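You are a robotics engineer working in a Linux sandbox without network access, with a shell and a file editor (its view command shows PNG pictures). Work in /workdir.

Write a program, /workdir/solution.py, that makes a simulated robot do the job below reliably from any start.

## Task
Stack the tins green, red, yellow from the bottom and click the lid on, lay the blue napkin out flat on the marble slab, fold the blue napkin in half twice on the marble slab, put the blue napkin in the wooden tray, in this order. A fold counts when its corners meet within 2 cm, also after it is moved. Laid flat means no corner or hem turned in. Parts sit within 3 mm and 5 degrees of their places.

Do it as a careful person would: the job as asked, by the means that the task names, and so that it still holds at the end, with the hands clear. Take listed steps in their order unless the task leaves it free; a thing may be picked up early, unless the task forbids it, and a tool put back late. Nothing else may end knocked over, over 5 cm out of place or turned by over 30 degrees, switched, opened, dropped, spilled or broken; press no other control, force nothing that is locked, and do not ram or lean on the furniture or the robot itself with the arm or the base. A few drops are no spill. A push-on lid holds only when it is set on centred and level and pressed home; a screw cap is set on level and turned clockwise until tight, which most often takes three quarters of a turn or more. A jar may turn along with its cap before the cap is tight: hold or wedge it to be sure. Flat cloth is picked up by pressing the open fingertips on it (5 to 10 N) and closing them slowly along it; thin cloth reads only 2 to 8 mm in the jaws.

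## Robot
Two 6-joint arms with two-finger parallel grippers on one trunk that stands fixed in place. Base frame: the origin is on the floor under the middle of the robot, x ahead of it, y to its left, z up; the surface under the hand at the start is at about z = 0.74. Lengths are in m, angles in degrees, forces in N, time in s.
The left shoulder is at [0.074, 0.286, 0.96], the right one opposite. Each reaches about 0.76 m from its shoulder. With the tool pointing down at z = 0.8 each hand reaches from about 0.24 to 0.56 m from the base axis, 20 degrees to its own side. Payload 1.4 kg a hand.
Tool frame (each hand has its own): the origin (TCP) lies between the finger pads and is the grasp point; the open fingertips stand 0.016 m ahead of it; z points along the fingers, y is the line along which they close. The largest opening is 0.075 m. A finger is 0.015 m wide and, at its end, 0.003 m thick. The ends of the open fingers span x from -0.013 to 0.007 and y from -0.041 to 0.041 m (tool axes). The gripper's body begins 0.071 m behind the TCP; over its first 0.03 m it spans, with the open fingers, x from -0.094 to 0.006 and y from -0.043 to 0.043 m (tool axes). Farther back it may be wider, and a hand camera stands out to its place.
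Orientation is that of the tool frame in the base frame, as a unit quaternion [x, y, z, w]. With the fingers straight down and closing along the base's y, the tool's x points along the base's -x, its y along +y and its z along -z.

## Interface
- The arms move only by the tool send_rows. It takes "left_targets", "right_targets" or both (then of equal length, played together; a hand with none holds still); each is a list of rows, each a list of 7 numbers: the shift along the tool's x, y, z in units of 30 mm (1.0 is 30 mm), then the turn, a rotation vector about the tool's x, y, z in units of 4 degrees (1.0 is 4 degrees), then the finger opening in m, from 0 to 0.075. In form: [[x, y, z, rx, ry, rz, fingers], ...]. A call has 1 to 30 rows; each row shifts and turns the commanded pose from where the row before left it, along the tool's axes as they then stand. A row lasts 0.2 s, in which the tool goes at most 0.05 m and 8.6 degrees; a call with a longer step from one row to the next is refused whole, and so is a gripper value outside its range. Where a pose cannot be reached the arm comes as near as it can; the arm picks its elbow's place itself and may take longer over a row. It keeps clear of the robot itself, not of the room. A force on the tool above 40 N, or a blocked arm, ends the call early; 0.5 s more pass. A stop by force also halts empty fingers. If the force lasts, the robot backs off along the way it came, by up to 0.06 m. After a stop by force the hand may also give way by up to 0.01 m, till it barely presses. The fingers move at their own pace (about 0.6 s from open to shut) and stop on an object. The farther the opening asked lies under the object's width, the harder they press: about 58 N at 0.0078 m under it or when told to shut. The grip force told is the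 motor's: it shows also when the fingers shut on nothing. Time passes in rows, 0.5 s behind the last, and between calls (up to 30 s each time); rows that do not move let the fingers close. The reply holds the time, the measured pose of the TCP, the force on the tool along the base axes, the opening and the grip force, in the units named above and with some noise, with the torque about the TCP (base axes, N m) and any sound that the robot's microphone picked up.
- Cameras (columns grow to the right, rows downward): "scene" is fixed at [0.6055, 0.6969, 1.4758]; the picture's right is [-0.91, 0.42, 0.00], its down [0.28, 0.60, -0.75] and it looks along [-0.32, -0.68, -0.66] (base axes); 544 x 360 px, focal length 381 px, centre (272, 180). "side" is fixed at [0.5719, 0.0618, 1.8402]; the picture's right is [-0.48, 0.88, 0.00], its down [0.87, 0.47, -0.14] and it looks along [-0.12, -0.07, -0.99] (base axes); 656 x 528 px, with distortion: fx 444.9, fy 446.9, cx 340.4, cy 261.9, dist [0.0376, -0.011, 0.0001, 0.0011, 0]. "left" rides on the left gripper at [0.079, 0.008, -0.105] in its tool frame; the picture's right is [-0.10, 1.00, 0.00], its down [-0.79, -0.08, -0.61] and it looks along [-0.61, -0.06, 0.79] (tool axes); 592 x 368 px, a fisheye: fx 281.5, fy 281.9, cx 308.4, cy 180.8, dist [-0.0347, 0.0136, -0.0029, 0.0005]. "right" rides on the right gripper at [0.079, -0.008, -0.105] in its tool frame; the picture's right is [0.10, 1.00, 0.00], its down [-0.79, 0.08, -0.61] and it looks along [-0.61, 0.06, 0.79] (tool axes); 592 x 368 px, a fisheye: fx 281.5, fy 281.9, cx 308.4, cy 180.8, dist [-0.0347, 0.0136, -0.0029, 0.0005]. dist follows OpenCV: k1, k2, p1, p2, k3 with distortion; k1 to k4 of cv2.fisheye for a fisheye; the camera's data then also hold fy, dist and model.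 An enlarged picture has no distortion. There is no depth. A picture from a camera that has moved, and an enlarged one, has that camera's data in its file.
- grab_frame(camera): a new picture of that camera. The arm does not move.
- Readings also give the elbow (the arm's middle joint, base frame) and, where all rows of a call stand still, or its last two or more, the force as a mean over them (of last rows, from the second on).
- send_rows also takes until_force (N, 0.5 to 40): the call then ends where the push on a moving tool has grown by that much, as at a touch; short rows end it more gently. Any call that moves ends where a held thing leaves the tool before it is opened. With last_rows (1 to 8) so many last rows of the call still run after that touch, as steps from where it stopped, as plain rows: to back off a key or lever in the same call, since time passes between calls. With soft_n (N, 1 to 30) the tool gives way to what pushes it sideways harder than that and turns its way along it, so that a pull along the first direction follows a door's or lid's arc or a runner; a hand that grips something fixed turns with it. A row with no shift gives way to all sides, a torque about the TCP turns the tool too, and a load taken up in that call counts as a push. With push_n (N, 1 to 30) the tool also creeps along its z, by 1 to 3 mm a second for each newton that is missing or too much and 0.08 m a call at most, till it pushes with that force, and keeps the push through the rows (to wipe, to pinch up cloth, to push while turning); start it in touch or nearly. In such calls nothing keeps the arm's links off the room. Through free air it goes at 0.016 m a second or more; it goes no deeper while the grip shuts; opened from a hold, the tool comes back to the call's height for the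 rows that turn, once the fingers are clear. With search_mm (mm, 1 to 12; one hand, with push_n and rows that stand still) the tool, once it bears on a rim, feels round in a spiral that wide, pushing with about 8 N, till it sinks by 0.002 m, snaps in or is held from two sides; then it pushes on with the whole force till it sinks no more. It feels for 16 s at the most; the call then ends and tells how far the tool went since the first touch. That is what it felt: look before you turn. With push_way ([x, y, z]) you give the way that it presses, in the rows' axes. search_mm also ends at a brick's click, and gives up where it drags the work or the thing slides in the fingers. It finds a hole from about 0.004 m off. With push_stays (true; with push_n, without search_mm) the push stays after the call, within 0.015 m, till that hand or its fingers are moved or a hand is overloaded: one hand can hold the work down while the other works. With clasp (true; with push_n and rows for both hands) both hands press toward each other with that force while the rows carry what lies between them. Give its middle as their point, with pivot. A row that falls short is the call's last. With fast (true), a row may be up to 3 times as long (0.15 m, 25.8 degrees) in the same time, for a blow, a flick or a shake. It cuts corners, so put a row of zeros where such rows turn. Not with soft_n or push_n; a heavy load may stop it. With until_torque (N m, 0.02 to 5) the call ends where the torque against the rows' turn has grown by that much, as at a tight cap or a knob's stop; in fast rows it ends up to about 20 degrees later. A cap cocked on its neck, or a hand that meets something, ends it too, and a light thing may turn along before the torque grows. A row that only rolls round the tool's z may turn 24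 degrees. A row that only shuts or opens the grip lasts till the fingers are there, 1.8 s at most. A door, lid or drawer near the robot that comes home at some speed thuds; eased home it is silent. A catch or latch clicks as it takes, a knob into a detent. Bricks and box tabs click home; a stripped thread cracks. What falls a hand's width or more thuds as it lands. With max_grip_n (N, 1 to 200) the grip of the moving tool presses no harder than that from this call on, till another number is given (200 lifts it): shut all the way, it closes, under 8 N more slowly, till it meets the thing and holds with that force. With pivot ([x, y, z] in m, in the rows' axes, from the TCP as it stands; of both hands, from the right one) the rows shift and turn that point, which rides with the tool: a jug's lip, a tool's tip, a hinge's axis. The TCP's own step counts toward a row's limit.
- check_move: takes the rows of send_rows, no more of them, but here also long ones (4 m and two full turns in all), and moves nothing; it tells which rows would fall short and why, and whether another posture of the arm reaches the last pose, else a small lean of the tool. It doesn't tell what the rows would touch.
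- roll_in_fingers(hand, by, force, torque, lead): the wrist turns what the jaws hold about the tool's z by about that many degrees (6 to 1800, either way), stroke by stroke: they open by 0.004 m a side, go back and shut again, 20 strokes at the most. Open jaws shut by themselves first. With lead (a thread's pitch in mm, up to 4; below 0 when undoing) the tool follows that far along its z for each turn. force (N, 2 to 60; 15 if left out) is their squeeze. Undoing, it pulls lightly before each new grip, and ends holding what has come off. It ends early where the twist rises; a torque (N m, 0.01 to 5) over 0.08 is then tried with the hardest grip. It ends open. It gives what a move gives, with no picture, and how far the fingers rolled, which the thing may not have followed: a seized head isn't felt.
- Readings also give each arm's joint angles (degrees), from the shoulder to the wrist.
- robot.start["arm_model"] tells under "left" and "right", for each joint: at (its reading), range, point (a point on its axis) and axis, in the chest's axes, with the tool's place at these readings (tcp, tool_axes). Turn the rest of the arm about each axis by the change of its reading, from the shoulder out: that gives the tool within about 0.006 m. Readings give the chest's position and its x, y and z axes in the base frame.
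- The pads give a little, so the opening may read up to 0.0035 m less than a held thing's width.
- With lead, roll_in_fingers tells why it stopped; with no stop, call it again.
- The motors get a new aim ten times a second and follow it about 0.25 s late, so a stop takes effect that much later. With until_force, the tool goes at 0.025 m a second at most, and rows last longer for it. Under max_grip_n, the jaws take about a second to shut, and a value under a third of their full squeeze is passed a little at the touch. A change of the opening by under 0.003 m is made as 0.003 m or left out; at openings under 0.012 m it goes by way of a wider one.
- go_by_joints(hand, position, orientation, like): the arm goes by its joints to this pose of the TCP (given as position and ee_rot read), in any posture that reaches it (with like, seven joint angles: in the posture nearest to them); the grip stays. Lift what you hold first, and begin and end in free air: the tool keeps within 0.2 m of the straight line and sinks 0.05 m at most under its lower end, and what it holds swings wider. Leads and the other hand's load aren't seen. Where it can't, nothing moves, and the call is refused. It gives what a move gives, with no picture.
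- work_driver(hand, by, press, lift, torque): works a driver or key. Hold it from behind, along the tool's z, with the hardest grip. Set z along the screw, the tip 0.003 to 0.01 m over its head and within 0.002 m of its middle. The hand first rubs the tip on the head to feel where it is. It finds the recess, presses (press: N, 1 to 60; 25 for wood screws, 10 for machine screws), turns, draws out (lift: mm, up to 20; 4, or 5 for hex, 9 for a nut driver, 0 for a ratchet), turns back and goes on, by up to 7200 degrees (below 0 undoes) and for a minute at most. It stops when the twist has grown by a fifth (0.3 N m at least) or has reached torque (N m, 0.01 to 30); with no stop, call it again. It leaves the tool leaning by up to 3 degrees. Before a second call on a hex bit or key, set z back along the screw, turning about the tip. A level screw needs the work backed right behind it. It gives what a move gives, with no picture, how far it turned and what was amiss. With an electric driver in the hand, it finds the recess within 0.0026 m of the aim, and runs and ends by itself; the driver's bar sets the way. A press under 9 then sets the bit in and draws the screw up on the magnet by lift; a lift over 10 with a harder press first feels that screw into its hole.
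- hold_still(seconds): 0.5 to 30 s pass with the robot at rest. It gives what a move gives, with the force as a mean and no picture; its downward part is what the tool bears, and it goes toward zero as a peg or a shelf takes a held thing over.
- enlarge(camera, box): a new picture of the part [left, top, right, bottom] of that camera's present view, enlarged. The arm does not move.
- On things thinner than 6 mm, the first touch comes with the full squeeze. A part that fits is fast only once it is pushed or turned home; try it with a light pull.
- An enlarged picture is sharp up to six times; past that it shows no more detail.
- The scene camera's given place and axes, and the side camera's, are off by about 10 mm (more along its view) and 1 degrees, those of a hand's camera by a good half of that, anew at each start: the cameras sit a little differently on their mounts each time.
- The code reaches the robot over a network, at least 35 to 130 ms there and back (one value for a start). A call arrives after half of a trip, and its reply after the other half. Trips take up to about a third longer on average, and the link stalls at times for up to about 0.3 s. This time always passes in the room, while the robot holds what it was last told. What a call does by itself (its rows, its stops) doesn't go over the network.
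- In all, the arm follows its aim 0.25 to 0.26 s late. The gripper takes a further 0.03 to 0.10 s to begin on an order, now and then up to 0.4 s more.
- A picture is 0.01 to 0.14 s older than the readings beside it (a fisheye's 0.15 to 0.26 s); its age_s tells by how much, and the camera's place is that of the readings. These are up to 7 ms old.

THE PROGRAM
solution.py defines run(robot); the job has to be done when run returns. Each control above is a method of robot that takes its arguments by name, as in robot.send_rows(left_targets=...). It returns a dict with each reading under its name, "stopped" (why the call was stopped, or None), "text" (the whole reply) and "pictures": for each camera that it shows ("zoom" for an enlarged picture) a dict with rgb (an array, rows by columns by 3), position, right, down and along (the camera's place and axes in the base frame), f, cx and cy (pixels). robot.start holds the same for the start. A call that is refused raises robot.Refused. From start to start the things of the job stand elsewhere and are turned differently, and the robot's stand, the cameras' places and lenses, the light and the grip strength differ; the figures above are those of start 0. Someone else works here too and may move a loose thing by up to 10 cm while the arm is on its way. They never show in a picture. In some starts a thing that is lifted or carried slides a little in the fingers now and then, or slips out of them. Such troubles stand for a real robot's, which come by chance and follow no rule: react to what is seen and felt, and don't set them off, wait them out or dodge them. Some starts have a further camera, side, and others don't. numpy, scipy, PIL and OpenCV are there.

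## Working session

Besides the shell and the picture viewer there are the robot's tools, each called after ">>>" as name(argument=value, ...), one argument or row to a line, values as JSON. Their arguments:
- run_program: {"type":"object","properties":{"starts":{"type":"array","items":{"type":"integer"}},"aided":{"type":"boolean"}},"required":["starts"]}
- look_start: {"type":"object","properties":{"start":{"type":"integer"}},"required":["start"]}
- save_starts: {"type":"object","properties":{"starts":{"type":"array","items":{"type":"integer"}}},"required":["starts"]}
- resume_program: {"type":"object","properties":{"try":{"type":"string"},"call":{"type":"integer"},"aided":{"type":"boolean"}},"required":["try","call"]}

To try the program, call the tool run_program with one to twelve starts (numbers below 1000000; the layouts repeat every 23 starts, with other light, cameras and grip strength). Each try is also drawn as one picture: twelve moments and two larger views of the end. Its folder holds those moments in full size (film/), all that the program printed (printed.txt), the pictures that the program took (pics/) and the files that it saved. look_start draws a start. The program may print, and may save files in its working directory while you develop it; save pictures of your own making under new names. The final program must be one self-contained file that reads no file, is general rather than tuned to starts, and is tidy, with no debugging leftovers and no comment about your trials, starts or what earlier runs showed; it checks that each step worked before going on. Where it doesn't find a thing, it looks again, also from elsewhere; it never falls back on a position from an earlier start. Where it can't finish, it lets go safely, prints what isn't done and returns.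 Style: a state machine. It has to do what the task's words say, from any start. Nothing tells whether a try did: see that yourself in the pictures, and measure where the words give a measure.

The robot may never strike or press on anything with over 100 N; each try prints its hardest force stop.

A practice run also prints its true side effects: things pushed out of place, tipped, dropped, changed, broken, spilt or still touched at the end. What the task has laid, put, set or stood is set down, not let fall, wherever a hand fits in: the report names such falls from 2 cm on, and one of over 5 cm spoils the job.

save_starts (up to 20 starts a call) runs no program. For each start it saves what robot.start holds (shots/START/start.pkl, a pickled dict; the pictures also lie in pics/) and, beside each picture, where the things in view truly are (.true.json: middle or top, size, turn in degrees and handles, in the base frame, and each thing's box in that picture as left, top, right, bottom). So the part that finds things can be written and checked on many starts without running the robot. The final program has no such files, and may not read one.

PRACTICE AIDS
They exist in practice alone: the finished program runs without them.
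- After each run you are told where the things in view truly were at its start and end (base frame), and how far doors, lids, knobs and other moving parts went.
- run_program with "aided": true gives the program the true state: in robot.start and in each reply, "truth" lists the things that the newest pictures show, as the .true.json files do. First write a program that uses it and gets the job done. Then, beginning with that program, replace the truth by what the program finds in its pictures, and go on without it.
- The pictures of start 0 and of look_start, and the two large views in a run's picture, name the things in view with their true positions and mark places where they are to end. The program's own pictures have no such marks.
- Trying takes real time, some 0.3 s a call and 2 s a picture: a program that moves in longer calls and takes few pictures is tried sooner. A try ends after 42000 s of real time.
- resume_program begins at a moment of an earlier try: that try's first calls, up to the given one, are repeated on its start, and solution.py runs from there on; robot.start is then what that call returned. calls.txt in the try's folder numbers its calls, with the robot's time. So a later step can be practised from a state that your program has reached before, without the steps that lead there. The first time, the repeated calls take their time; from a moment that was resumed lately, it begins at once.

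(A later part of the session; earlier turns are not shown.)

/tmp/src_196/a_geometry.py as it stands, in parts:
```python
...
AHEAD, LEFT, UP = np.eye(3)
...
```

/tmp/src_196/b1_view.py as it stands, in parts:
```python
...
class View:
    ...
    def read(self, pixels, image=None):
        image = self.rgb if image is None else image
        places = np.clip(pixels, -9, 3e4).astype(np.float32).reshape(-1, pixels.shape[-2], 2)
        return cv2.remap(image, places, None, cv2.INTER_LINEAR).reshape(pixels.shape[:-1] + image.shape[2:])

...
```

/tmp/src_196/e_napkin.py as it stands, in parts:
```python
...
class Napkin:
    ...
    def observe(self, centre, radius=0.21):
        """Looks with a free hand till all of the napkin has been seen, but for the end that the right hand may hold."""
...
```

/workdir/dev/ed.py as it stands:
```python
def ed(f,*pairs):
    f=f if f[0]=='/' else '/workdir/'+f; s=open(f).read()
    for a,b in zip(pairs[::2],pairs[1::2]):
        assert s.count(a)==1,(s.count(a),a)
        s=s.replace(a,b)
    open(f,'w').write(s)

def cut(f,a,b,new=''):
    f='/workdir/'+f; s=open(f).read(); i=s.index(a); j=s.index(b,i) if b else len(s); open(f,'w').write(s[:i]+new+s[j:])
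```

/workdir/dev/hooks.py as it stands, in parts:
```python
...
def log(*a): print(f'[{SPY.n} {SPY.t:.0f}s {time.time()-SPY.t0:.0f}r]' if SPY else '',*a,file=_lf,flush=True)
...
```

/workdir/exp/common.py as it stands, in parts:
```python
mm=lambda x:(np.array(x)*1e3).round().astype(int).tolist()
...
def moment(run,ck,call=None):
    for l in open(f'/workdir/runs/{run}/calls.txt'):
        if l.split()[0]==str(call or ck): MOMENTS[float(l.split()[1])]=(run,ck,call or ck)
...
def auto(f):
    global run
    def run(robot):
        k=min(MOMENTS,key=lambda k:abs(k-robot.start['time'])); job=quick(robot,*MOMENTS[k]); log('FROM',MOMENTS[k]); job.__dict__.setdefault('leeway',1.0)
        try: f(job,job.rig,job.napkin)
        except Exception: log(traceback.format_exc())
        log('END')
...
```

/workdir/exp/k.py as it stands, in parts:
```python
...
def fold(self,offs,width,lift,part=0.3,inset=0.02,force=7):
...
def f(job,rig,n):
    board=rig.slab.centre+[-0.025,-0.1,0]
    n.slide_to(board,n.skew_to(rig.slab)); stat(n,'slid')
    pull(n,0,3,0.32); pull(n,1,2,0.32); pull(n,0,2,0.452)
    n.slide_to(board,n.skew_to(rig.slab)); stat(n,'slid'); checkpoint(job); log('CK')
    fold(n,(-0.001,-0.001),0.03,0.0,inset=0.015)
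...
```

```bash
cd /workdir && cat src/f_job.py src/b3_napkin.py exp/common.py exp/k.py exp/loop.py
```

```text
# ---------------------------------------------------------------- the job

class Job:
    """The state machine: each state is a method that returns the name of the next one."""

    AFTER_SETBACK = {"calibrate": "calibrate", "find_parts": "find_parts", "move_part": "find_parts"}
    PATIENCE = {"calibrate": 4, "find_parts": 10, "fold_once": 8, "finish": 3}
    REMEDIES = ("scrape", "sweep", "scrape", "sweep", "scrape")

    def __init__(self, robot):
        self.rig = Rig(robot)
        self.tiffin, self.napkin = Tiffin(self.rig), Napkin(self.rig)
        self.state, self.visits = "calibrate", collections.Counter()
        self.folds, self.layings, self.remedies = 0, 0, 0

    def calibrate(self):
        self.rig.locate_slab()
        self.rig.calibrate()
        return "find_parts"

    def find_parts(self):
        if self.tiffin.next is None:
            return "find_napkin"
        self.tiffin.survey()
        return "move_part"

    def move_part(self):
        self.tiffin.move_next()
        return "move_part" if self.tiffin.next else "find_napkin"

    def find_napkin(self):
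        self.napkin.search()
        return self.next_for_napkin()

    def next_for_napkin(self):
        """The state that follows from how the napkin lies; a fold only counts while the napkin keeps its shape."""
        napkin = self.napkin
        if self.folds == 2 and napkin.is_quartered():
            napkin.locate_tray()
            if napkin.is_in_tray():
                return "finish"
            return "tuck_in" if self.rig.tray.beyond(napkin.cloth.centre) < -0.055 else "line_up"
        if self.folds == 1 and napkin.is_halved():
            return "fold_twice" if napkin.overhangs() else "slide_out"
        self.folds = 0
        if napkin.is_flat():
            return "fold_once" if napkin.lies_at(self.rig.slab.centre) else "centre"
        if napkin.is_nearly_flat() and self.remedies < len(self.REMEDIES):
            self.remedies += 1
            return self.REMEDIES[self.remedies - 1]
        if napkin.shows_near_hem() and not napkin.is_folded() and self.layings < 2:
            return "lay_flat"
        return "draw_out" if napkin.is_in_reach() else "fetch"

    def fetch(self):
        self.napkin.fetch()
        return "find_napkin"

    def draw_out(self):
        self.layings, self.remedies = 0, 0
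        self.napkin.draw_out()
        return "stretch"

    def stretch(self):
        self.napkin.stretch()
        return self.next_for_napkin()

    def lay_flat(self):
        self.layings, self.remedies = self.layings + 1, 0
        self.napkin.lay_flat()
        return self.next_for_napkin()

    def scrape(self):
        self.napkin.scrape()
        return self.next_for_napkin()

    def sweep(self):
        self.napkin.sweep()
        return self.next_for_napkin()

    def centre(self):
        self.napkin.slide_to(self.rig.slab.centre, self.napkin.skew_to(self.rig.slab))
        return self.next_for_napkin()

    def fold_once(self):
        self.folds = 1 if self.napkin.fold_once() <= FOLD_TOLERANCE else 0
        return self.next_for_napkin()

    def slide_out(self):
        self.napkin.slide_out()
        return self.next_for_napkin()

    def fold_twice(self):
        self.folds = 2 if self.napkin.fold_twice() <= FOLD_TOLERANCE else 0
        return self.next_for_napkin()

    def line_up(self):
        if self.rig.slab.beyond(self.napkin.cloth.centre) < -0.04:
            self.napkin.line_up()
        return "put_away" if self.napkin.is_quartered() else "find_napkin"

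    def put_away(self):
        self.napkin.put_away()
        return self.next_for_napkin()

    def tuck_in(self):
        self.napkin.slide_to(self.rig.tray.centre, self.napkin.skew_to(self.rig.tray), 10)
        return self.next_for_napkin()

    def finish(self):
        for arm in self.rig.arms:
            self.rig.rest(arm)
        return "done"

    def step(self):
        """Runs one state; after a setback the hands put down what they hold, and the robot looks again."""
        try:
            self.state = getattr(self, self.state)()
        except (Setback, self.rig.robot.Refused) as setback:
            self.report(setback)
            self.state = self.AFTER_SETBACK.get(self.state, "find_napkin")
            with contextlib.suppress(Setback, self.rig.robot.Refused):
                self.tiffin.put_back()
                self.napkin.put_down()

    def report(self, setback):
        print(f"Setback in {self.state}: {setback}")

    def left_to_do(self):
        stacking = ["click the lid on" if name == "lid" else f"stack the {name} tin" for name in PARTS[len(self.tiffin.stack):]]
        folding = ["lay the napkin flat and fold it", "fold the napkin a second time", "put the napkin in the tray"]
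        return stacking + folding[self.folds:]

    def run(self):
        while self.state != "done" and self.visits[self.state] < self.PATIENCE.get(self.state, 30):
            self.visits[self.state] += 1
            self.step()
        if self.state == "done":
            print("The job is done.")
            return
        with contextlib.suppress(Setback, self.rig.robot.Refused):
            self.finish()
        print("Not done: " + "; ".join(self.left_to_do()) + ".")


def run(robot):
    Job(robot).run()


# ---------------------------------------------------------------- seeing the napkin and the tray

def looks_like_tray(rgb):
    red, green, blue = np.moveaxis(rgb, -1, 0)
    return (green - blue < 0.49 * (red - blue)) & (red > 1.25 * blue) & (green > 0.42 * red) & (red > 40)


def find_tray(view, around):
    """The tray's place near a point, on that level, and how well a reddish square fits there."""
    plan = Plan(around, 0.3, 0.002)
    rgb = view.sample(plan.points)
    napkin = morph(blueness(rgb) > 0.16, cv2.MORPH_CLOSE, 8)
    votes = np.where(looks_like_tray(rgb) | napkin, 1.0 - 0.3 * napkin, -1.0 * (looks_like_wood(rgb) | looks_like_marble(rgb)))
    return best_square(plan, votes * view.shows(plan.points), TRAY_SIDE)


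def blueness(rgb):
    return np.log((rgb[..., 2] + 12) / (rgb[..., 0] + 12))


def morph(mask, operation, radius):
    kernel = cv2.getStructuringElement(cv2.MORPH_ELLIPSE, (2 * radius + 1, 2 * radius + 1))
    return cv2.morphologyEx(mask.astype(np.uint8), operation, kernel) > 0


def weave_of(blue, mask):
    """The local direction of the check, as complex numbers with four times its bearing."""
    down, across = np.gradient(cv2.GaussianBlur(blue.astype(np.float32), (0, 0), 2))
    weights = np.hypot(down, across) * morph(mask, cv2.MORPH_ERODE, 4)
    angles = 4 * np.arctan2(down, across)
    real, imaginary, total = (cv2.GaussianBlur(weights * part, (0, 0), 14) for part in (np.cos(angles), np.sin(angles), 1))
    return (real + 1j * imaginary) / (total + 1e-4)


def fit_line(points, start, end, doubt=0.02):
    """Shifts the ends of a stretch sideways, by about doubt at most, onto the line that most of the points follow."""
    along = unit(level(end - start))
    across = np.cross(UP, along)
    shares = (points - start) @ along / norm(level(end - start))
    shifts = consensus(np.c_[1 - shares, shares], (points - start) @ across, np.ones(len(points)), np.full(2, doubt), 0.003)
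    return np.array([start, end]) + shifts[:, None] * across


def legs_of(corners):
    """For each corner of a four-sided figure, the directions of its sides: lengthwise, then across."""
    return unit(corners[[[1, 3], [0, 2], [3, 1], [2, 0]]] - corners[:, None])


class Cloth:
    """The napkin's silhouette on a plan with millimetre cells, pieced together from views."""

    def __init__(self, plan, views):
        self.plan, self.views = plan, views
        shown, blue, stripes = np.zeros((3, *plan.points.shape[:2]), bool)
        for view in views:
            rgb, fresh = view.sample(plan.points), view.shows(plan.points) & ~shown
            tint = cv2.GaussianBlur(blueness(rgb), (0, 0), 1)
            blue |= morph(fresh & (tint > 0.16) & (rgb[..., 2] > rgb[..., 0] + 14), cv2.MORPH_OPEN, 1)
            stripes |= fresh & (tint > -0.115) & (rgb[..., 0] < view.glare)
            shown |= fresh
        stripes = morph(stripes & morph(blue, cv2.MORPH_DILATE, 9), cv2.MORPH_OPEN, 2)
        labels, _ = ndimage.label(ndimage.binary_fill_holes(morph(blue | stripes, cv2.MORPH_CLOSE, 9)))
        self.mask = mask = (labels > 0) & (labels == np.bincount(labels.ravel(), blue.ravel()).argmax())
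        self.share = mask.sum() * (plan.cell / NAPKIN_SIDE) ** 2
        if self.share < 0.03:
            raise Setback("the napkin is not in sight")
        self.centre = plan.points[mask].mean(0)
        self.hidden = plan.points[morph(mask, cv2.MORPH_DILATE, 12) & ~shown][::40]
        columns, rows = cv2.findContours(mask.astype(np.uint8), cv2.RETR_EXTERNAL, cv2.CHAIN_APPROX_NONE)[0][0][::3, 0].T
        border, weave = plan.points[rows, columns], weave_of(blue, mask)[rows, columns]
        inward = unit(np.cross(np.roll(border, -6, 0) - np.roll(border, 6, 0), UP))
        behind, ahead = (unit(level(np.roll(border, steps, 0) - border)) for steps in (12, -12))
        hemness, *leg_fits = (np.real(weave * np.exp(-4j * bearing(way))) for way in (inward, behind, ahead))
        cornerness = np.maximum(np.min(leg_fits, axis=0), 0) * np.cross(behind, ahead)[:, 2]
        in_view = morph(shown, cv2.MORPH_ERODE, 6)[rows, columns]
        if in_view.sum() < 20:
            raise Setback("the napkin's edge is not in sight")
        self.outline, self.inward, self.hemness, self.cornerness = (part[in_view] for part in (border, inward, hemness, cornerness))

    def near_hem(self):
        """The right and left end of the longest straight hem that faces the robot."""
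        facing = (self.inward[:, 0] > 0.6) & (self.hemness > 0.2)
        if facing.sum() >= 20:
            points = self.outline[facing]
            start, end = fit_line(points, *(np.median(points, 0) + [[0, -0.15, 0], [0, 0.15, 0]]), 0.08)
            along = unit(end - start)
            places, offsets = np.array([along, np.cross(along, UP)]) @ (self.outline - start).T
            hem = places[facing & (np.abs(offsets) < 0.012) & (np.abs(self.inward @ along) < 0.4)]
            if len(hem) >= 20:
                places = places[(np.abs(offsets) < 0.015) & (places > hem.min() - 0.025) & (places < hem.max() + 0.025)]
                return start + np.array([[places.min()], [places.max()]]) * along
        return np.array([self.centre, self.centre])

    def box(self):
        """The corners of the smallest rectangle round the outline: near right, far right, far left, near left."""
        box = self.plan.place(cv2.boxPoints(cv2.minAreaRect(self.plan.cells(self.outline).astype(np.float32))))
        return at_height(box[np.argsort(bearing(box - box.mean(0)))], self.centre[2])

    def corners(self):
        """The corners of the best four-sided figure, in the same order."""
        lines = []
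        for start, end in zip(self.box, np.roll(self.box, -1, 0)):
            inward = np.cross(UP, unit(end - start))
            points = self.outline[(self.inward @ inward > 0.8) & ((self.outline - start) @ inward < 0.05)]
            lines.append(np.cross(*at_height(fit_line(points, start, end), 1.0)))
        crossings = np.cross(np.roll(lines, 1, 0), lines)
        crossings = at_height(crossings / crossings[:, 2:], self.centre[2])
        return np.array([self.sharpen(*corner) for corner in zip(crossings, legs_of(crossings))])

    def sharpen(self, corner, legs):
        """Moves a corner to where the stretches of the outline next to it would meet."""
        for _ in range(2):
            places = ((self.outline - corner) @ np.linalg.pinv(legs)).T
            beside = (np.abs(places) < 0.015) & (np.abs(places[::-1] - 0.025) < 0.011)
            corner = corner + (np.array([np.median(np.r_[off[near], 0]) for off, near in zip(places, beside)]) + 0.0007) @ legs
        return corner

    def gaps(self, points):
        """How far points lie from the outline."""
        return cdist(points[:, :2], self.outline[:, :2]).min(1)


class Swatch:
    """The look of the napkin at one of its corners, by which that corner is found again."""

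    def __init__(self, views, corner, legs):
        self.tints = self.sample(views, corner, legs, -15, 48)

    @staticmethod
    def sample(views, corner, legs, first, last):
        """The tints on a millimetre grid along a corner's legs."""
        points = corner + np.dstack(np.meshgrid(*[np.arange(first, last) / 1000] * 2)) @ legs
        tints = np.select([view.shows(points) for view in views], [blueness(view.sample(points)) for view in views])
        return cv2.GaussianBlur(np.clip(tints, -0.18, 0.3).astype(np.float32), (0, 0), 1.5)

    def find(self, views, guess, legs, reach, margin):
        """The corner's place within reach (mm) of a guess, and how well it fits; margin (mm) is the bare ground round it."""
        area = self.sample(views, guess, legs, -margin - reach, 48 + reach)
        fits = cv2.matchTemplate(area, self.tints[15 - margin:, 15 - margin:], cv2.TM_CCOEFF_NORMED)
        _, fit, _, cell = cv2.minMaxLoc(fits)
        return guess + (np.array(cell) - reach) / 1000 @ legs, fit
mm=lambda x:(np.array(x)*1e3).round().astype(int).tolist()
def runno(): return int(os.getcwd().split('/runs/')[1][:3])
def truec(rig):
    sl=rig.slab; return sl.centre+(np.array(tru('blue napkin')['own_corners'])-SPY.truth['marble slab']['top'])@yawed(sl.yaw).T
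def spread4(tag=''):
    if 'blue napkin' not in SPY.truth: return
    c=np.array(tru('blue napkin')['own_corners']); d=cdist(c,c)[np.triu_indices(4,1)]; log('SPREAD',tag,mm(d[d<0.15]),mm(c-[0,0,0.75]),'top',mm(tru('blue napkin')['top_z']-0.75))
MOMENTS={}
def moment(run,ck,call=None):
    for l in open(f'/workdir/runs/{run}/calls.txt'):
        if l.split()[0]==str(call or ck): MOMENTS[float(l.split()[1])]=(run,ck,call or ck)
def moment2(run,ck,run2,call):
    for l in open(f'/workdir/runs/{run2}/calls.txt'):
        if l.split()[0]==str(call): MOMENTS[float(l.split()[1])]=(run,ck,call)
def auto(f):
    global run
    def run(robot):
        k=min(MOMENTS,key=lambda k:abs(k-robot.start['time'])); job=quick(robot,*MOMENTS[k]); log('FROM',MOMENTS[k]); job.__dict__.setdefault('leeway',1.0)
        try: f(job,job.rig,job.napkin)
        except Exception: log(traceback.format_exc())
        log('END')
STOP=(); ONCE=True; MAXV=3
def main(job):
    while job.state!='done' and job.visits[job.state]<MAXV and job.state not in STOP:
        s=job.state; job.visits[s]+=1; job.step()
        if s in('fold_once','fold_twice','line_up','put_away'):
            fixed('scene',job.napkin.cloth.centre,0.14 if s=='fold_once' else 0.1,s); spread4(s)
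            if ONCE and (s=='put_away' and job.state!='find_napkin' or not job.folds and job.state!='find_napkin'): break
def onward(job,rig,n): job.state='find_napkin'; main(job)
def relc(rig,tag,ref=2):
    c=truec(rig); d=cdist(c,c).max(); log('REL',tag,mm(c-at_height(c[ref],rig.slab.centre[2])),'max3',mm(d),'max2',mm(cdist(c[:,:2],c[:,:2]).max()),'ref',mm(c[ref,:2]),'top',mm(tru('blue napkin')['top_z']-0.75))
_rel=ClothHands.release
def _rel2(h,arms): arms=list(arms); log('  release at',[round(a.opening*1e3,1) for a in arms]); _rel(h,arms)
ClothHands.release=_rel2
def rec(tag,rig,**k):
    if 'blue napkin' in SPY.truth: pickle.dump(dict(tag=tag,n=SPY.n,true=truec(rig),top=tru('blue napkin')['top_z'],tips={a.name:a.pose for a in rig.arms},jaws={a.name:a.opening for a in rig.arms},**k),open('rec.pkl','ab'))
def _around(name):
    f=getattr(Napkin,name)
    def g(n):
        rec('before '+name,n.rig,est=n.cloth.corners); r=f(n); rec('after '+name,n.rig,est=n.cloth.corners,box=n.cloth.box,r=r); log('  RESULT',name,r and round(r*1e3)); return r
    setattr(Napkin,name,g)
for _n in('fold_once','fold_twice','line_up','put_away'): _around(_n)
_wrap(Napkin,'worst_flaw',lambda n,r:log('  flaw',mm(r[0]-n.cloth.centre)[:2],r[1].round(1)[:2],mm(r[2])))
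JAM=0.0075; PP=dict(slant=0.85,a=0.021,b=0.021,d=0.03,bite=0.0115,x=0.46,z=0.01)
_wrap(Rig,'set_jaws',lambda rig,r,o:max(o.values())==0 and JOB[0].napkin.hands.holders and log('  shut',[round(a.opening*1e3,1) for a in o]))
_wrap(ClothHands,'pinch',lambda h,*a:rec('pinched',h.rig)); _wrap(ClothHands,'gather',lambda h,*a:rec('pinched',h.rig))
_wrap(Swatch,'find',lambda s,r,views,guess,legs,*a:rec('find',JOB[0].rig,guess=guess,legs=legs,tints=s.tints,found=r,est=JOB[0].napkin.cloth.corners))
_wrap(Napkin,'put_away',lambda n,r:n.find_corner(n.swatches[0],n.folded[0],legs_of(n.folded)[0]))
moment('099_start15',295); moment('155_start53',403)
def stripe_near(views,point,across,lo=-20,hi=20):
    s=np.arange(-31,31)/1000; P=point+s[:,None,None]*across+np.arange(lo,hi)[:,None]/1000*np.cross(UP,across)
    t=np.select([v.shows(P) for v in views],[np.clip(blueness(v.sample(P)),-0.18,0.3) for v in views],np.nan)
    t=np.nan_to_num(np.nanmean(t,1)-np.nanmean(t))
    return np.angle(-t@np.exp(2j*np.pi*s/0.031))/2/np.pi*0.031
def fold(self,offs,width,lift,part=0.3,inset=0.02,force=7):
    rig, hands, corners = self.rig, self.hands, self.cloth.corners; views=self.cloth.views
    order=cdist(corners,truec(rig)).argmin(1)
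    middle, along = corners.mean(0), unit(corners[2:].sum(0) - corners[:2].sum(0)); across=np.cross(along,UP)
    hem=[np.median(np.select([v.shows(P) for v in views],[blueness(v.sample(P)) for v in views])) for P in[(self.cloth.outline+0.004*self.cloth.inward)[self.cloth.inward@across*s>0.9] for s in(1,-1)]]
    sign=np.sign(hem[1]-hem[0]); sides = {rig.left: (0.159-inset) * LEFT, rig.right: -(0.159-inset) * LEFT}
    P={arm:middle+0.97*side[1]*along for arm,side in sides.items()}
    d={arm:stripe_near(views,P[arm]+0.004*sign*across,across) for arm in P}
    log('NOTE hem',np.round(hem,2),'row-middle',mm(list(d.values())))
    top = self.lane + [0.19, 0, 0.16]
    rise = np.array([at_height(0.6 * middle + 0.4 * top, top[2] - 0.01), top])
    descent = np.r_[drape(top - 0.02 * UP, self.lane + [-0.055, 0, 0.015], 1.1), [self.lane + [-0.06, 0, 0.013]]]
    bites={arm: Bite.astride(P[arm]+(d[arm]+o)*across, across, width) for arm,o in zip(P,offs)}
    hands.touch(bites,force)
    for arm in P:
        v=rig.snapshot(arm,ring(arm.tip,0.05)); s=int(np.sign(arm.pose[:3,0]@along))
        log('NOTE touch',arm.name,'by plan',mm((arm.tip-P[arm])@across-d[arm]),'by close-up',mm(-stripe_near([v],at_height(arm.tip,middle[2]+0.002)+0.004*sign*across,across,*sorted([10*s,22*s]))),desc(arm.pose))
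    pressed = {arm: [arm.aim] * 5 for arm in bites}; hands.holders += bites
    rig.send(pressed, {arm: width*np.linspace(1,part,6)[1:] for arm in bites})
    if lift: rig.send({arm: [arm.solve(shifted(arm.pose, lift * UP))[0]] * 2 for arm in bites})
    rig.set_jaws(dict.fromkeys(bites, 0.0)); log('z',[mm(a.tip[2]-middle[2]) for a in P])
    for arm in P: close_up(rig,arm,0.05)
    hands.carry({arm: [arm.tip + 0.05 * UP, *rise + side] for arm, side in sides.items()}, np.pi / 2 - bearing(along))
    hands.carry({arm: descent + side for arm, side in sides.items()}, 0.0, 0.6)
    hands.release(sides); self.observe(self.lane, 0.2); c=truec(rig)[order]
    log('NOTE result left',mm(c[2]-c[3]),'right',mm(c[1]-c[0]),'top',mm(tru('blue napkin')['top_z']-0.75))
def stat(n,tag):
    rig=n.rig; n.observe(n.cloth.centre,0.23); c=truec(rig); c=c[cdist(n.cloth.corners,c).argmin(1)]; e=n.cloth.corners
    log('NOTE',tag,'sides',mm(norm(level(np.roll(c,-1,0)-c))),'diag',mm(norm(level(c[2:]-c[:2]))),mm(norm(e[2:]-e[:2])),'z',mm(c[:,2]-rig.slab.centre[2]),'top',mm(tru('blue napkin')['top_z']-0.75),'open',tru('blue napkin')['lies_open'],'at',mm(e.mean(0)-rig.slab.centre),round(np.degrees(n.skew_to(rig.slab))))
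def tug(n,i,way,inset=0.012,force=6):
    rig,h=n.rig,n.hands; co=n.cloth.corners; out=-unit(legs_of(co)[i].sum(0)); tip=max(n.cloth.outline,key=lambda p:p@out); p=tip-inset*1.41*out
    arm=rig.nearer(p); h.touch({arm:Bite.astride(p,out,0.0001,1.0)},force)
    rig.send({arm:arm.shifted_aims(np.linspace(0,way,6)[1:,None]*out)})
    rig.swing({arm: arm.solve(shifted(arm.pose, 0.002 * UP))[0]}, 0.015); h.withdraw([arm]); stat(n,f'tug{i}')
def pull(n,ir,il,length,inset=0.013):
    rig,hands,cl=n.rig,n.hands,n.cloth; L=legs_of(cl.corners).sum(1)
    tips={arm:min(cl.outline,key=lambda p:p@L[i]) for arm,i in((rig.right,ir),(rig.left,il))}
    P={arm:tips[arm]+inset*L[i] for arm,i in((rig.right,ir),(rig.left,il))}
    out={arm:unit(level(P[arm]-P[rig.other(arm)])) for arm in P}; need=length-norm(np.subtract(*tips.values()))
    hands.touch({arm:Bite.astride(P[arm],out[arm],0.0,0.3) for arm in P},6)
    span=lambda:norm(rig.left.tip-rig.right.tip); s0=span()
    for k in range(4):
        lack=s0+need-span()
        if lack<0.002: break
        rig.send({arm:arm.shifted_aims(np.linspace(0,min(lack/2+(0.01 if k==0 else 0.002),0.025 if k==0 else 0.007),4)[1:,None]*out[arm]) for arm in P})
    fixed('scene',cl.centre,0.2,'pulled'); c=truec(rig); c=c[cdist(cl.corners,c).argmin(1)]
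    log('NOTE pulled',k,mm(need),mm(span()-s0),[mm((arm.tip-P[arm])@out[arm]) for arm in P],'true',mm(norm(c[ir]-c[il])))
    rig.swing({arm: arm.solve(shifted(arm.pose, 0.002 * UP))[0] for arm in P}, 0.015)
    hands.withdraw(P); stat(n,f'pull{ir}{il}')
def f(job,rig,n):
    board=rig.slab.centre+[-0.025,-0.1,0]
    n.slide_to(board,n.skew_to(rig.slab)); stat(n,'slid')
    pull(n,0,3,0.32); pull(n,1,2,0.32); pull(n,0,2,0.452)
    n.slide_to(board,n.skew_to(rig.slab)); stat(n,'slid'); checkpoint(job); log('CK')
    fold(n,(-0.001,-0.001),0.03,0.0,inset=0.015)
auto(f)
FOLD_TOLERANCE=np.inf; LIMIT=1e9; SOFT,HARD=4300,5500
def _carried(h,r,ways,*a,**k):
    if JOB[0].state in('fold_once','fold_twice'):
        fixed('scene',np.mean([a.tip for a in ways],0)-0.04*UP,0.16 if len(ways)>1 else 0.12,'carried'); rec('carried',h.rig)
_wrap(ClothHands,'carry',_carried)
def _shut(rig,r,o):
    if max(o.values())==0 and JOB[0].state in('fold_once','fold_twice'):
        for a in o: close_up(rig,a,0.07)
_wrap(Rig,'set_jaws',_shut)
def main(job):
    rnd=np.random.default_rng(int(os.getcwd().split('start')[-1].split('/')[0])+1000*runno()); el=lambda:time.time()-SPY.t0; errors=0
    while job.state!='done' and el()<HARD+400*job.folds and errors<5 and job.visits['find_parts']<10:
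        s=job.state; job.visits[s]+=1
        if s in('fold_once','fold_twice'):
            PP.update({k:float(rnd.choice(v)) for k,v in CHOICES.items()}); log('PP',PP); rec('PP',job.rig,pp=dict(PP))
        try:
            job.step()
            if s in('fold_once','fold_twice','put_away') and job.state!='find_napkin':
                fixed('scene',job.napkin.cloth.centre,0.14 if s=='fold_once' else 0.1,s); spread4(s)
                c=np.array(tru('blue napkin')['own_corners']); d=np.sort(cdist(c,c)[np.triu_indices(4,1)])
                if job.folds and (d[1]>0.022 if s=='fold_once' else s=='fold_twice' and el()<SOFT):
                    job.folds=0; job.state=job.next_for_napkin()
        except Exception: log(traceback.format_exc()); errors+=1; job.state='find_napkin'
CHOICES=dict(w1=[0.04,0.046],lean1=[0.6,1.05],drag1=[0.005,0.06],off2=[0,0.015],f2=[8,16],lift2=[0,0.003])
```

```bash
cd /workdir && cat dev/x.sh dev/l.sh dev/hooks.py dev/jobhooks.py dev/clothhooks.py dev/v.py; ls runs/210_start53/ | head -20
```

```text
#!/bin/bash
cd /workdir; dev/mkexp.sh src/*.py dev/hooks.py dev/jobhooks.py dev/clothhooks.py "$@"
#!/bin/bash
grep -h -v -E "NAP|SHAPE|FROM|^[0-9:]*$" /workdir/runs/$1*/log.txt | cut -c1-${3:-190} | head -${2:-24}


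# ================================================================ DEV HOOKS
import pickle, time, os, traceback, copy
np.set_printoptions(precision=4, suppress=True, linewidth=180)
_lf = open('log.txt', 'a') if '/runs/' in os.getcwd() else None
class Spy:
    def __init__(s, robot, n=0):
        s._r=robot; s.n=n; s.start=robot.start; s.Refused=robot.Refused; s.truth={}; s.t=robot.start.get('time',0); s.see(robot.start); s.t0=time.time(); print(time.strftime('%H:%M:%S'),file=_lf)
    def see(s,r):
        for t in r.get('truth') or []: s.truth[t['name']]=t
        s.t=r.get('time',s.t); s.last=r
    def __getattr__(s, name):
        f=getattr(s._r,name)
        def call(**k):
            s.n+=1
            try: r=f(**k)
            except s.Refused as e: log('  REFUSED',name,e); raise
            s.see(r)
            extra=[l for l in r['text'].splitlines() if not l.startswith(('time','left_','right_','chest','taken','stops so far')) and 'f, cx' not in l and 'joints allow' not in l]
            if extra or r['stopped']: log('  REPLY',name,r['stopped'],extra,r.get('left_joint angles'),r.get('right_joint angles'))
            return r
        return call
SPY=None; SHOTS=[]
def log(*a): print(f'[{SPY.n} {SPY.t:.0f}s {time.time()-SPY.t0:.0f}r]' if SPY else '',*a,file=_lf,flush=True)
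def keep(view,tag='',**k):
    v=copy.copy(view); v.rgb=view.rgb.clip(0,255).astype(np.uint8)
    os.makedirs('v',exist_ok=True); pickle.dump(dict(view=v.__dict__,tag=tag,n=SPY.n,truth=copy.deepcopy(SPY.truth),**k),open(f'v/{SPY.n:04d}.pkl','wb'))
def _wrap(cls,name,after):
    f=getattr(cls,name)
    def g(self,*a,**k):
        r=f(self,*a,**k); after(self,r,*a,**k); return r
    setattr(cls,name,g)
_keep=lambda rig,v,arm,*a,**k: keep(v,arm.name,hand=arm.pose,opening=arm.opening,slab=rig.slab.__dict__)
_wrap(Rig,'snapshot',_keep); _wrap(Rig,'look',_keep)
_FIX={}
def fixed(cam,c,r,tag=''):
    if cam not in _FIX: _FIX[cam]=View(SPY.grab_frame(camera=cam)['pictures'][cam])
    v=_FIX[cam]; px=v.project(np.array(c)+r*np.r_[np.eye(3),-np.eye(3)])
    box=np.clip(np.r_[px.min(0),px.max(0)],0,np.r_[v.size,v.size]).round().astype(int).tolist()
    try: keep(View(SPY.enlarge(camera=cam,box=box)['pictures']['zoom']),cam+' '+str(tag))
    except SPY.Refused as e: log('refused',e)
def tru(n): return [t for k,t in SPY.truth.items() if n in k][0]
def rel(a,b):
    try: return ((np.array(tru(a)['centre'])-tru(b)['centre'])*1e3).round(1),tru(a)['tilt']
    except Exception: return ''
def _cg(t,v): h=t.held; log('  grip',t.load,(t.grip[:3,3]*1e3).round(1),'tilt',np.degrees(h[:2,2]).round(1),'open',t.carrier.opening)
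_wrap(Tiffin,'check_grip',_cg)
_wrap(Tiffin,'plan',lambda t,r,n:log('PLAN',n,r[0].name,r[2]))
_wrap(Tiffin,'aim_at_stack',lambda t,r:log('  aimed',rel(t.load,t.stack[-1]),((t.held[:3,3]-t.places[t.stack[-1]])*1e3).round(1)))
_wrap(Tiffin,'refind',lambda t,r,a,n:log('  refind',n,r[:3,3],np.degrees(r[:2,2]).round(1)))
Job.report=lambda j,e:log('SETBACK',j.state,repr(e),[f.name for f in traceback.extract_tb(e.__traceback__) if f.name!='g'][1:])
def checkpoint(job):
    r=job.rig.robot; job.rig.robot=None; os.makedirs('ck',exist_ok=True)
    class P(pickle.Pickler):
        def persistent_id(s,o): return o.__name__ if isinstance(o,type) and globals().get(o.__name__) is o and o.__module__==Job.__module__ else None
    with open(f'ck/{SPY.n:04d}.pkl','wb') as f: P(f).dump((job,SPY.truth))
    job.rig.robot=r
def restore(robot,run,n):
    global SPY
    class U(pickle.Unpickler):
        def persistent_load(s,name): return globals()[name]
    job,truth=U(open(f'/workdir/runs/{run}/ck/{n:04d}.pkl','rb')).load()
    SPY=job.rig.robot=Spy(robot,n); SPY.truth={**truth,**SPY.truth}
    return job
_wrap(Job,'step',lambda j,r:(log('STATE ->',j.state),checkpoint(j)))
RESUME=None
def main(job): job.run()
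def run(robot):
    global SPY
    if RESUME: job=restore(robot,*RESUME)
    else: SPY=Spy(robot); job=Job(SPY)
    try: main(job)
    except Exception: log(traceback.format_exc())
    log('END')
def quick(robot,run,n,base=0):
    job=restore(robot,run,n); SPY.n=base
    job.__dict__.setdefault('layings',1); job.__dict__.setdefault('remedies',0); job.napkin.__dict__.pop('lane',None); job.rig.__dict__.setdefault('tray',getattr(job.napkin,'tray',None)); job.folds=job.folds or 0; job.napkin.__dict__.setdefault('spine',heading(2.6)); job.napkin.hands.misses=0; JOB[0]=job
    for a in job.rig.arms: a.read(robot.start); a.aim=a.angles; a.jaw=a.opening if a.opening>0.008 else 0.0
    return job
def nap(tag=''):
    t=tru('blue napkin'); c=np.array(t['own_corners']); log('NAP',tag,(c*1e3).round().astype(int).tolist(),'open',t['lies_open'],'top',t['top_z'],'jaws',[round(SPY.last[h+'_opening']*1e3,1) for h in HANDS if h+'_opening' in SPY.last]); return c
def desc(p): return f"yaw {np.degrees(bearing(-(turn_onto(p[:3, 2], -UP) @ p[:3, 0]))):.0f} z {p[:3,2].round(2)}"
def close_up(rig,arm,r=0.06): rig.snapshot(arm,ring(arm.tip,r))
def script(f,*ck):
    global run
    def run(robot):
        job=quick(robot,*ck)
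        try: f(job,job.rig,ClothHands(job.rig))
        except Exception: log(traceback.format_exc())
        log('END')
LASTN={}
def _ci(c,r,plan,views): LASTN['views']=list(views)
_wrap(Cloth,'__init__',_ci)
def _dump():
    os.makedirs('n',exist_ok=True); pickle.dump(LASTN['d'],open(f"n/{LASTN['d']['n']:04d}.pkl",'wb'))
def _obs(n,r,centre,*a):
    c=n.cloth; im=np.zeros(c.plan.points.shape,np.uint8)
    for v in LASTN['views'][::-1]:
        s=v.shows(c.plan.points); im[s]=v.sample(c.plan.points).clip(0,255)[s]
    t=SPY.truth.get('blue napkin'); sl=n.rig.slab; tc=None
    if t: tc=sl.centre+(np.array(t['own_corners'])-SPY.truth['marble slab']['top'])@yawed(sl.yaw).T
    who=[f.name for f in traceback.extract_stack() if f.name not in('g','_obs')][-1]
    LASTN['d']=dict(n=SPY.n,who=who,im=cv2.imencode('.png',im)[1],centre=c.plan.points.mean((0,1)),c=c.centre,outline=c.outline,hem=c.near_hem(),true=tc,open=t and t['lies_open'],bites=[],slab=sl.__dict__); _dump()
    log('  seen',who,len(LASTN['views']),'share',round(c.share,2),'hem',norm(np.diff(c.near_hem(),axis=0)).round(3),'open',t and t['lies_open'])
_wrap(Napkin,'observe',_obs)
_pinch=ClothHands.pinch
def _pn(h,bites,*a):
    if 'd' in LASTN: LASTN['d']['bites']+=[(b.edge,b.inward) for b in bites.values()]; _dump()
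    try: _pinch(h,bites,*a)
    finally: log('  drawn',[(a.name,round(a.opening*1e3,1),mm(a.tip-b.middle),desc(a.pose)) for a,b in bites.items()])
ClothHands.pinch=_pn
_gather=ClothHands.gather
def _gn(h,bites,*a):
    try: _gather(h,bites,*a)
    finally: log('  drawn',[(a.name,round(a.opening*1e3,1),mm(a.tip-b.middle),desc(a.pose)) for a,b in bites.items()])
ClothHands.gather=_gn
FILM=False
_follow=Rig.follow
def _fo(rig,routes,pace=0.03):
    r=np.array(list(routes.values())[0])
    if FILM and traceback.extract_stack()[-2].name=='carry' and r[:,2,3].max()>1.0:
        j=r[:,2,3].argmax()+1; _follow(rig,{a:q[:j] for a,q in routes.items()},pace)
        fixed('scene',np.mean([a.tip for a in routes],0)-0.16*UP,0.21,'hang'); routes={a:q[j:] for a,q in routes.items()}
    _follow(rig,routes,pace)
Rig.follow=_fo
Cloth.__getstate__=lambda c:{**c.__dict__,'views':[]}
Plan.__getstate__=lambda p:{**p.__dict__,'points':p.points.astype(np.float32)}
def _shape(j,r,*a):
    c=j.napkin.cloth
    try:
        co=c.corners; sides=np.roll(co,-1,0)-co; m=lambda x:(np.array(x)*1e3).round().astype(int).tolist()
        s=['sides',m(norm(sides)),'cg',m(c.gaps(co)),'eg',m(c.gaps((co+np.linspace(0.1,.9,12)[:,None,None]*sides).reshape(-1,3)).max())]
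        if 'blue napkin' in SPY.truth: tc=np.array(tru('blue napkin')['own_corners']); s+=['true',m(norm(np.roll(tc,-1,0)-tc)),m(norm(tc[:2]-tc[2:])),tru('blue napkin')['lies_open']]
        log('  SHAPE',j.state,'->',r,*s)
        if j.folds and 'blue napkin' in SPY.truth: nap()
    except Exception as e: log('  SHAPE',e)
_wrap(Job,'next_for_napkin',_shape)
def _sw(s,r,views,guess,legs,reach,margin):
    e=''
    if 'blue napkin' in SPY.truth: c=truec(JOB[0].rig); d=c-r[0]; e=mm(d[norm(d)<0.06])
    log('  swatch','top' if not margin else 'low','shift',mm(r[0]-guess)[:2],'fit',round(r[1],2),'true-found',e)
_wrap(Swatch,'find',_sw)
JOB=[None]
_step=Job.step
def _st(j): JOB[0]=j; _step(j)
Job.step=_st
LIMIT=2400
def _lim(j,r):
    if time.time()-SPY.t0>LIMIT and not j.folds: raise TimeoutError('dev limit')
_wrap(Job,'step',_lim)
#!/usr/bin/env python3
# v.py run lo hi [cols size tagfilter]
from lib import *
a=sys.argv[1:]
os.system("rm -f /workdir/view/v.png"); vs=views(a[0],int(a[1]),int(a[2])); cols=int(a[3]) if len(a)>3 else 4; sz=int(a[4]) if len(a)>4 else 400
if len(a)>5: vs=[d for d in vs if any(t in d['tag'] for t in a[5].split(','))]
vs=list({d['n']:d for d in vs}.values())[-16:]; print(len(vs)); save('v',montage([label(u8(d['v'].rgb),f"{d['n']} {d['tag']}") for d in vs],cols,sz,sz))
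calls.txt
ck
film
film.png
log.txt
n
pics
printed.txt
solution.py
v
```

```bash
cd /workdir && python3 - <<'E'
import sys; sys.path.insert(0,'dev')
from ed import *
ed('exp/k.py',"moment('099_start15',295); moment('155_start53',403)","moment('099_start15',295); moment('155_start53',403); moment('210_start53',500)")
ed('exp/k.py',"""    sign=np.sign(hem[1]-hem[0]); sides = {rig.left: (0.159-inset) * LEFT, rig.right: -(0.159-inset) * LEFT}
    P={arm:middle+0.97*side[1]*along for arm,side in sides.items()}
""","""    sign=np.sign(hem[1]-hem[0]); sides = {rig.left: (0.159-inset[0]) * LEFT, rig.right: -(0.159-inset[1]) * LEFT}
    o=self.cloth.outline-middle; o=o[np.abs(o@across)<0.015]@along
    P={rig.left:middle+(np.median(o[o>0])-inset[0])*along,rig.right:middle+(np.median(o[o<0])+inset[1])*along}; log('NOTE ends',mm([np.median(o[o>0]),np.median(o[o<0])]))
""")
s=open('exp/k.py').read(); s=s[:s.index('def f(job')]+"""def f(job,rig,n):
    n.observe(n.cloth.centre,0.23)
    fold(n,(-0.001,-0.001),0.03,0.0,inset=(0.010,0.004))
auto(f)
"""
open('exp/k.py','w').write(s)
E
dev/x.sh exp/common.py exp/k.py
```

```text
(no output)
```

>>> resume_program(
  try="210_start53",
  call=500,
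  aided=true,
)

```text
start 53: the program ran to its end; ended at 849 s after 21 calls; force stops 0; side effects: lunch napkin is still touched; picture: runs/211_start53/film.png
truly, at the start (base frame, m): green tiffin tin middle [0.336, 0.523, 0.763], turned 39.0 degrees; red tiffin tin middle [0.386, 0.044, 0.763], turned -122.0 degrees; yellow tiffin tin middle [0.346, 0.654, 0.763], turned -77.0 degrees; tiffin lid middle [0.442, -0.085, 0.754], turned 172.0 degrees; blue napkin middle [0.638, 0.003, 0.763], its own corners [[0.634, 0.024, 0.741], [0.712, -0.054, 0.741], [0.673, 0.046, 0.741], [0.528, 0.056, 0.742]], 17% lying open; marble slab top [0.46, 0.29, 0.75], turned -90.0 degrees; lunch tray top [0.53, 0.602, 0.745], turned -90.0 degrees; wooden tray middle [0.53, 0.602, 0.751], turned -90.0 degrees
truly, at the end (base frame, m): green tiffin tin middle [0.337, 0.524, 0.763], turned 39.0 degrees; red tiffin tin middle [0.337, 0.525, 0.803], turned -51.0 degrees; yellow tiffin tin middle [0.337, 0.525, 0.843], turned -74.0 degrees; tiffin lid middle [0.337, 0.525, 0.874], turned -116.0 degrees; blue napkin middle [0.438, 0.199, 0.75], its own corners [[0.296, 0.364, 0.751], [0.594, 0.344, 0.751], [0.581, 0.031, 0.741], [0.282, 0.053, 0.744]], 94% lying open; marble slab top [0.46, 0.29, 0.75], turned -90.0 degrees; lunch tray top [0.53, 0.602, 0.745], turned -90.0 degrees; wooden tray middle [0.53, 0.602, 0.751], turned -90.0 degrees
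```

```bash
cd /workdir; dev/l.sh 211 30 | grep -v seen; cd dev; python3 v.py 211_start53 500 600 3 500
```

```text
[506 829s 7r] NOTE ends [157, -154]
[506 829s 7r] NOTE hem [-0.03  0.35] row-middle [0, -5]
[516 844s 30r] NOTE touch left by plan -1 by close-up 3 yaw 85 z [-0.    0.01 -1.  ]
[518 845s 35r] NOTE touch right by plan -3 by close-up -10 yaw 85 z [ 0.02  0.2  -0.98]
[519 848s 44r]   REPLY send_rows stopped in row 4 (right hand): the held thing left the tool; the commanded pose is now the measured one ['stopped in row 4 (right hand): the held thing left 
[521 849s 48r] Traceback (most recent call last):
  File "solution.py", line 2411, in run
    try: f(job,job.rig,job.napkin)
         ~^^^^^^^^^^^^^^^^^^^^^^^^
  File "solution.py", line 2499, in f
    fold(n,(-0.001,-0.001),0.03,0.0,inset=(0.010,0.004))
    ~~~~^^^^^^^^^^^^^^^^^^^^^^^^^^^^^^^^^^^^^^^^^^^^^^^^
  File "solution.py", line 2466, in fold
    rig.send(pressed, {arm: width*np.linspace(1,part,6)[1:] for arm in bites})
    ~~~~~~~~^^^^^^^^^^^^^^^^^^^^^^^^^^^^^^^^^^^^^^^^^^^^^^^^^^^^^^^^^^^^^^^^^^
  File "solution.py", line 905, in send
    raise Setback(reply["stopped"])
<run_path>.Setback: stopped in row 4 (right hand): the held thing left the tool; the commanded pose is now the measured one
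[521 849s 48r] END
4
```

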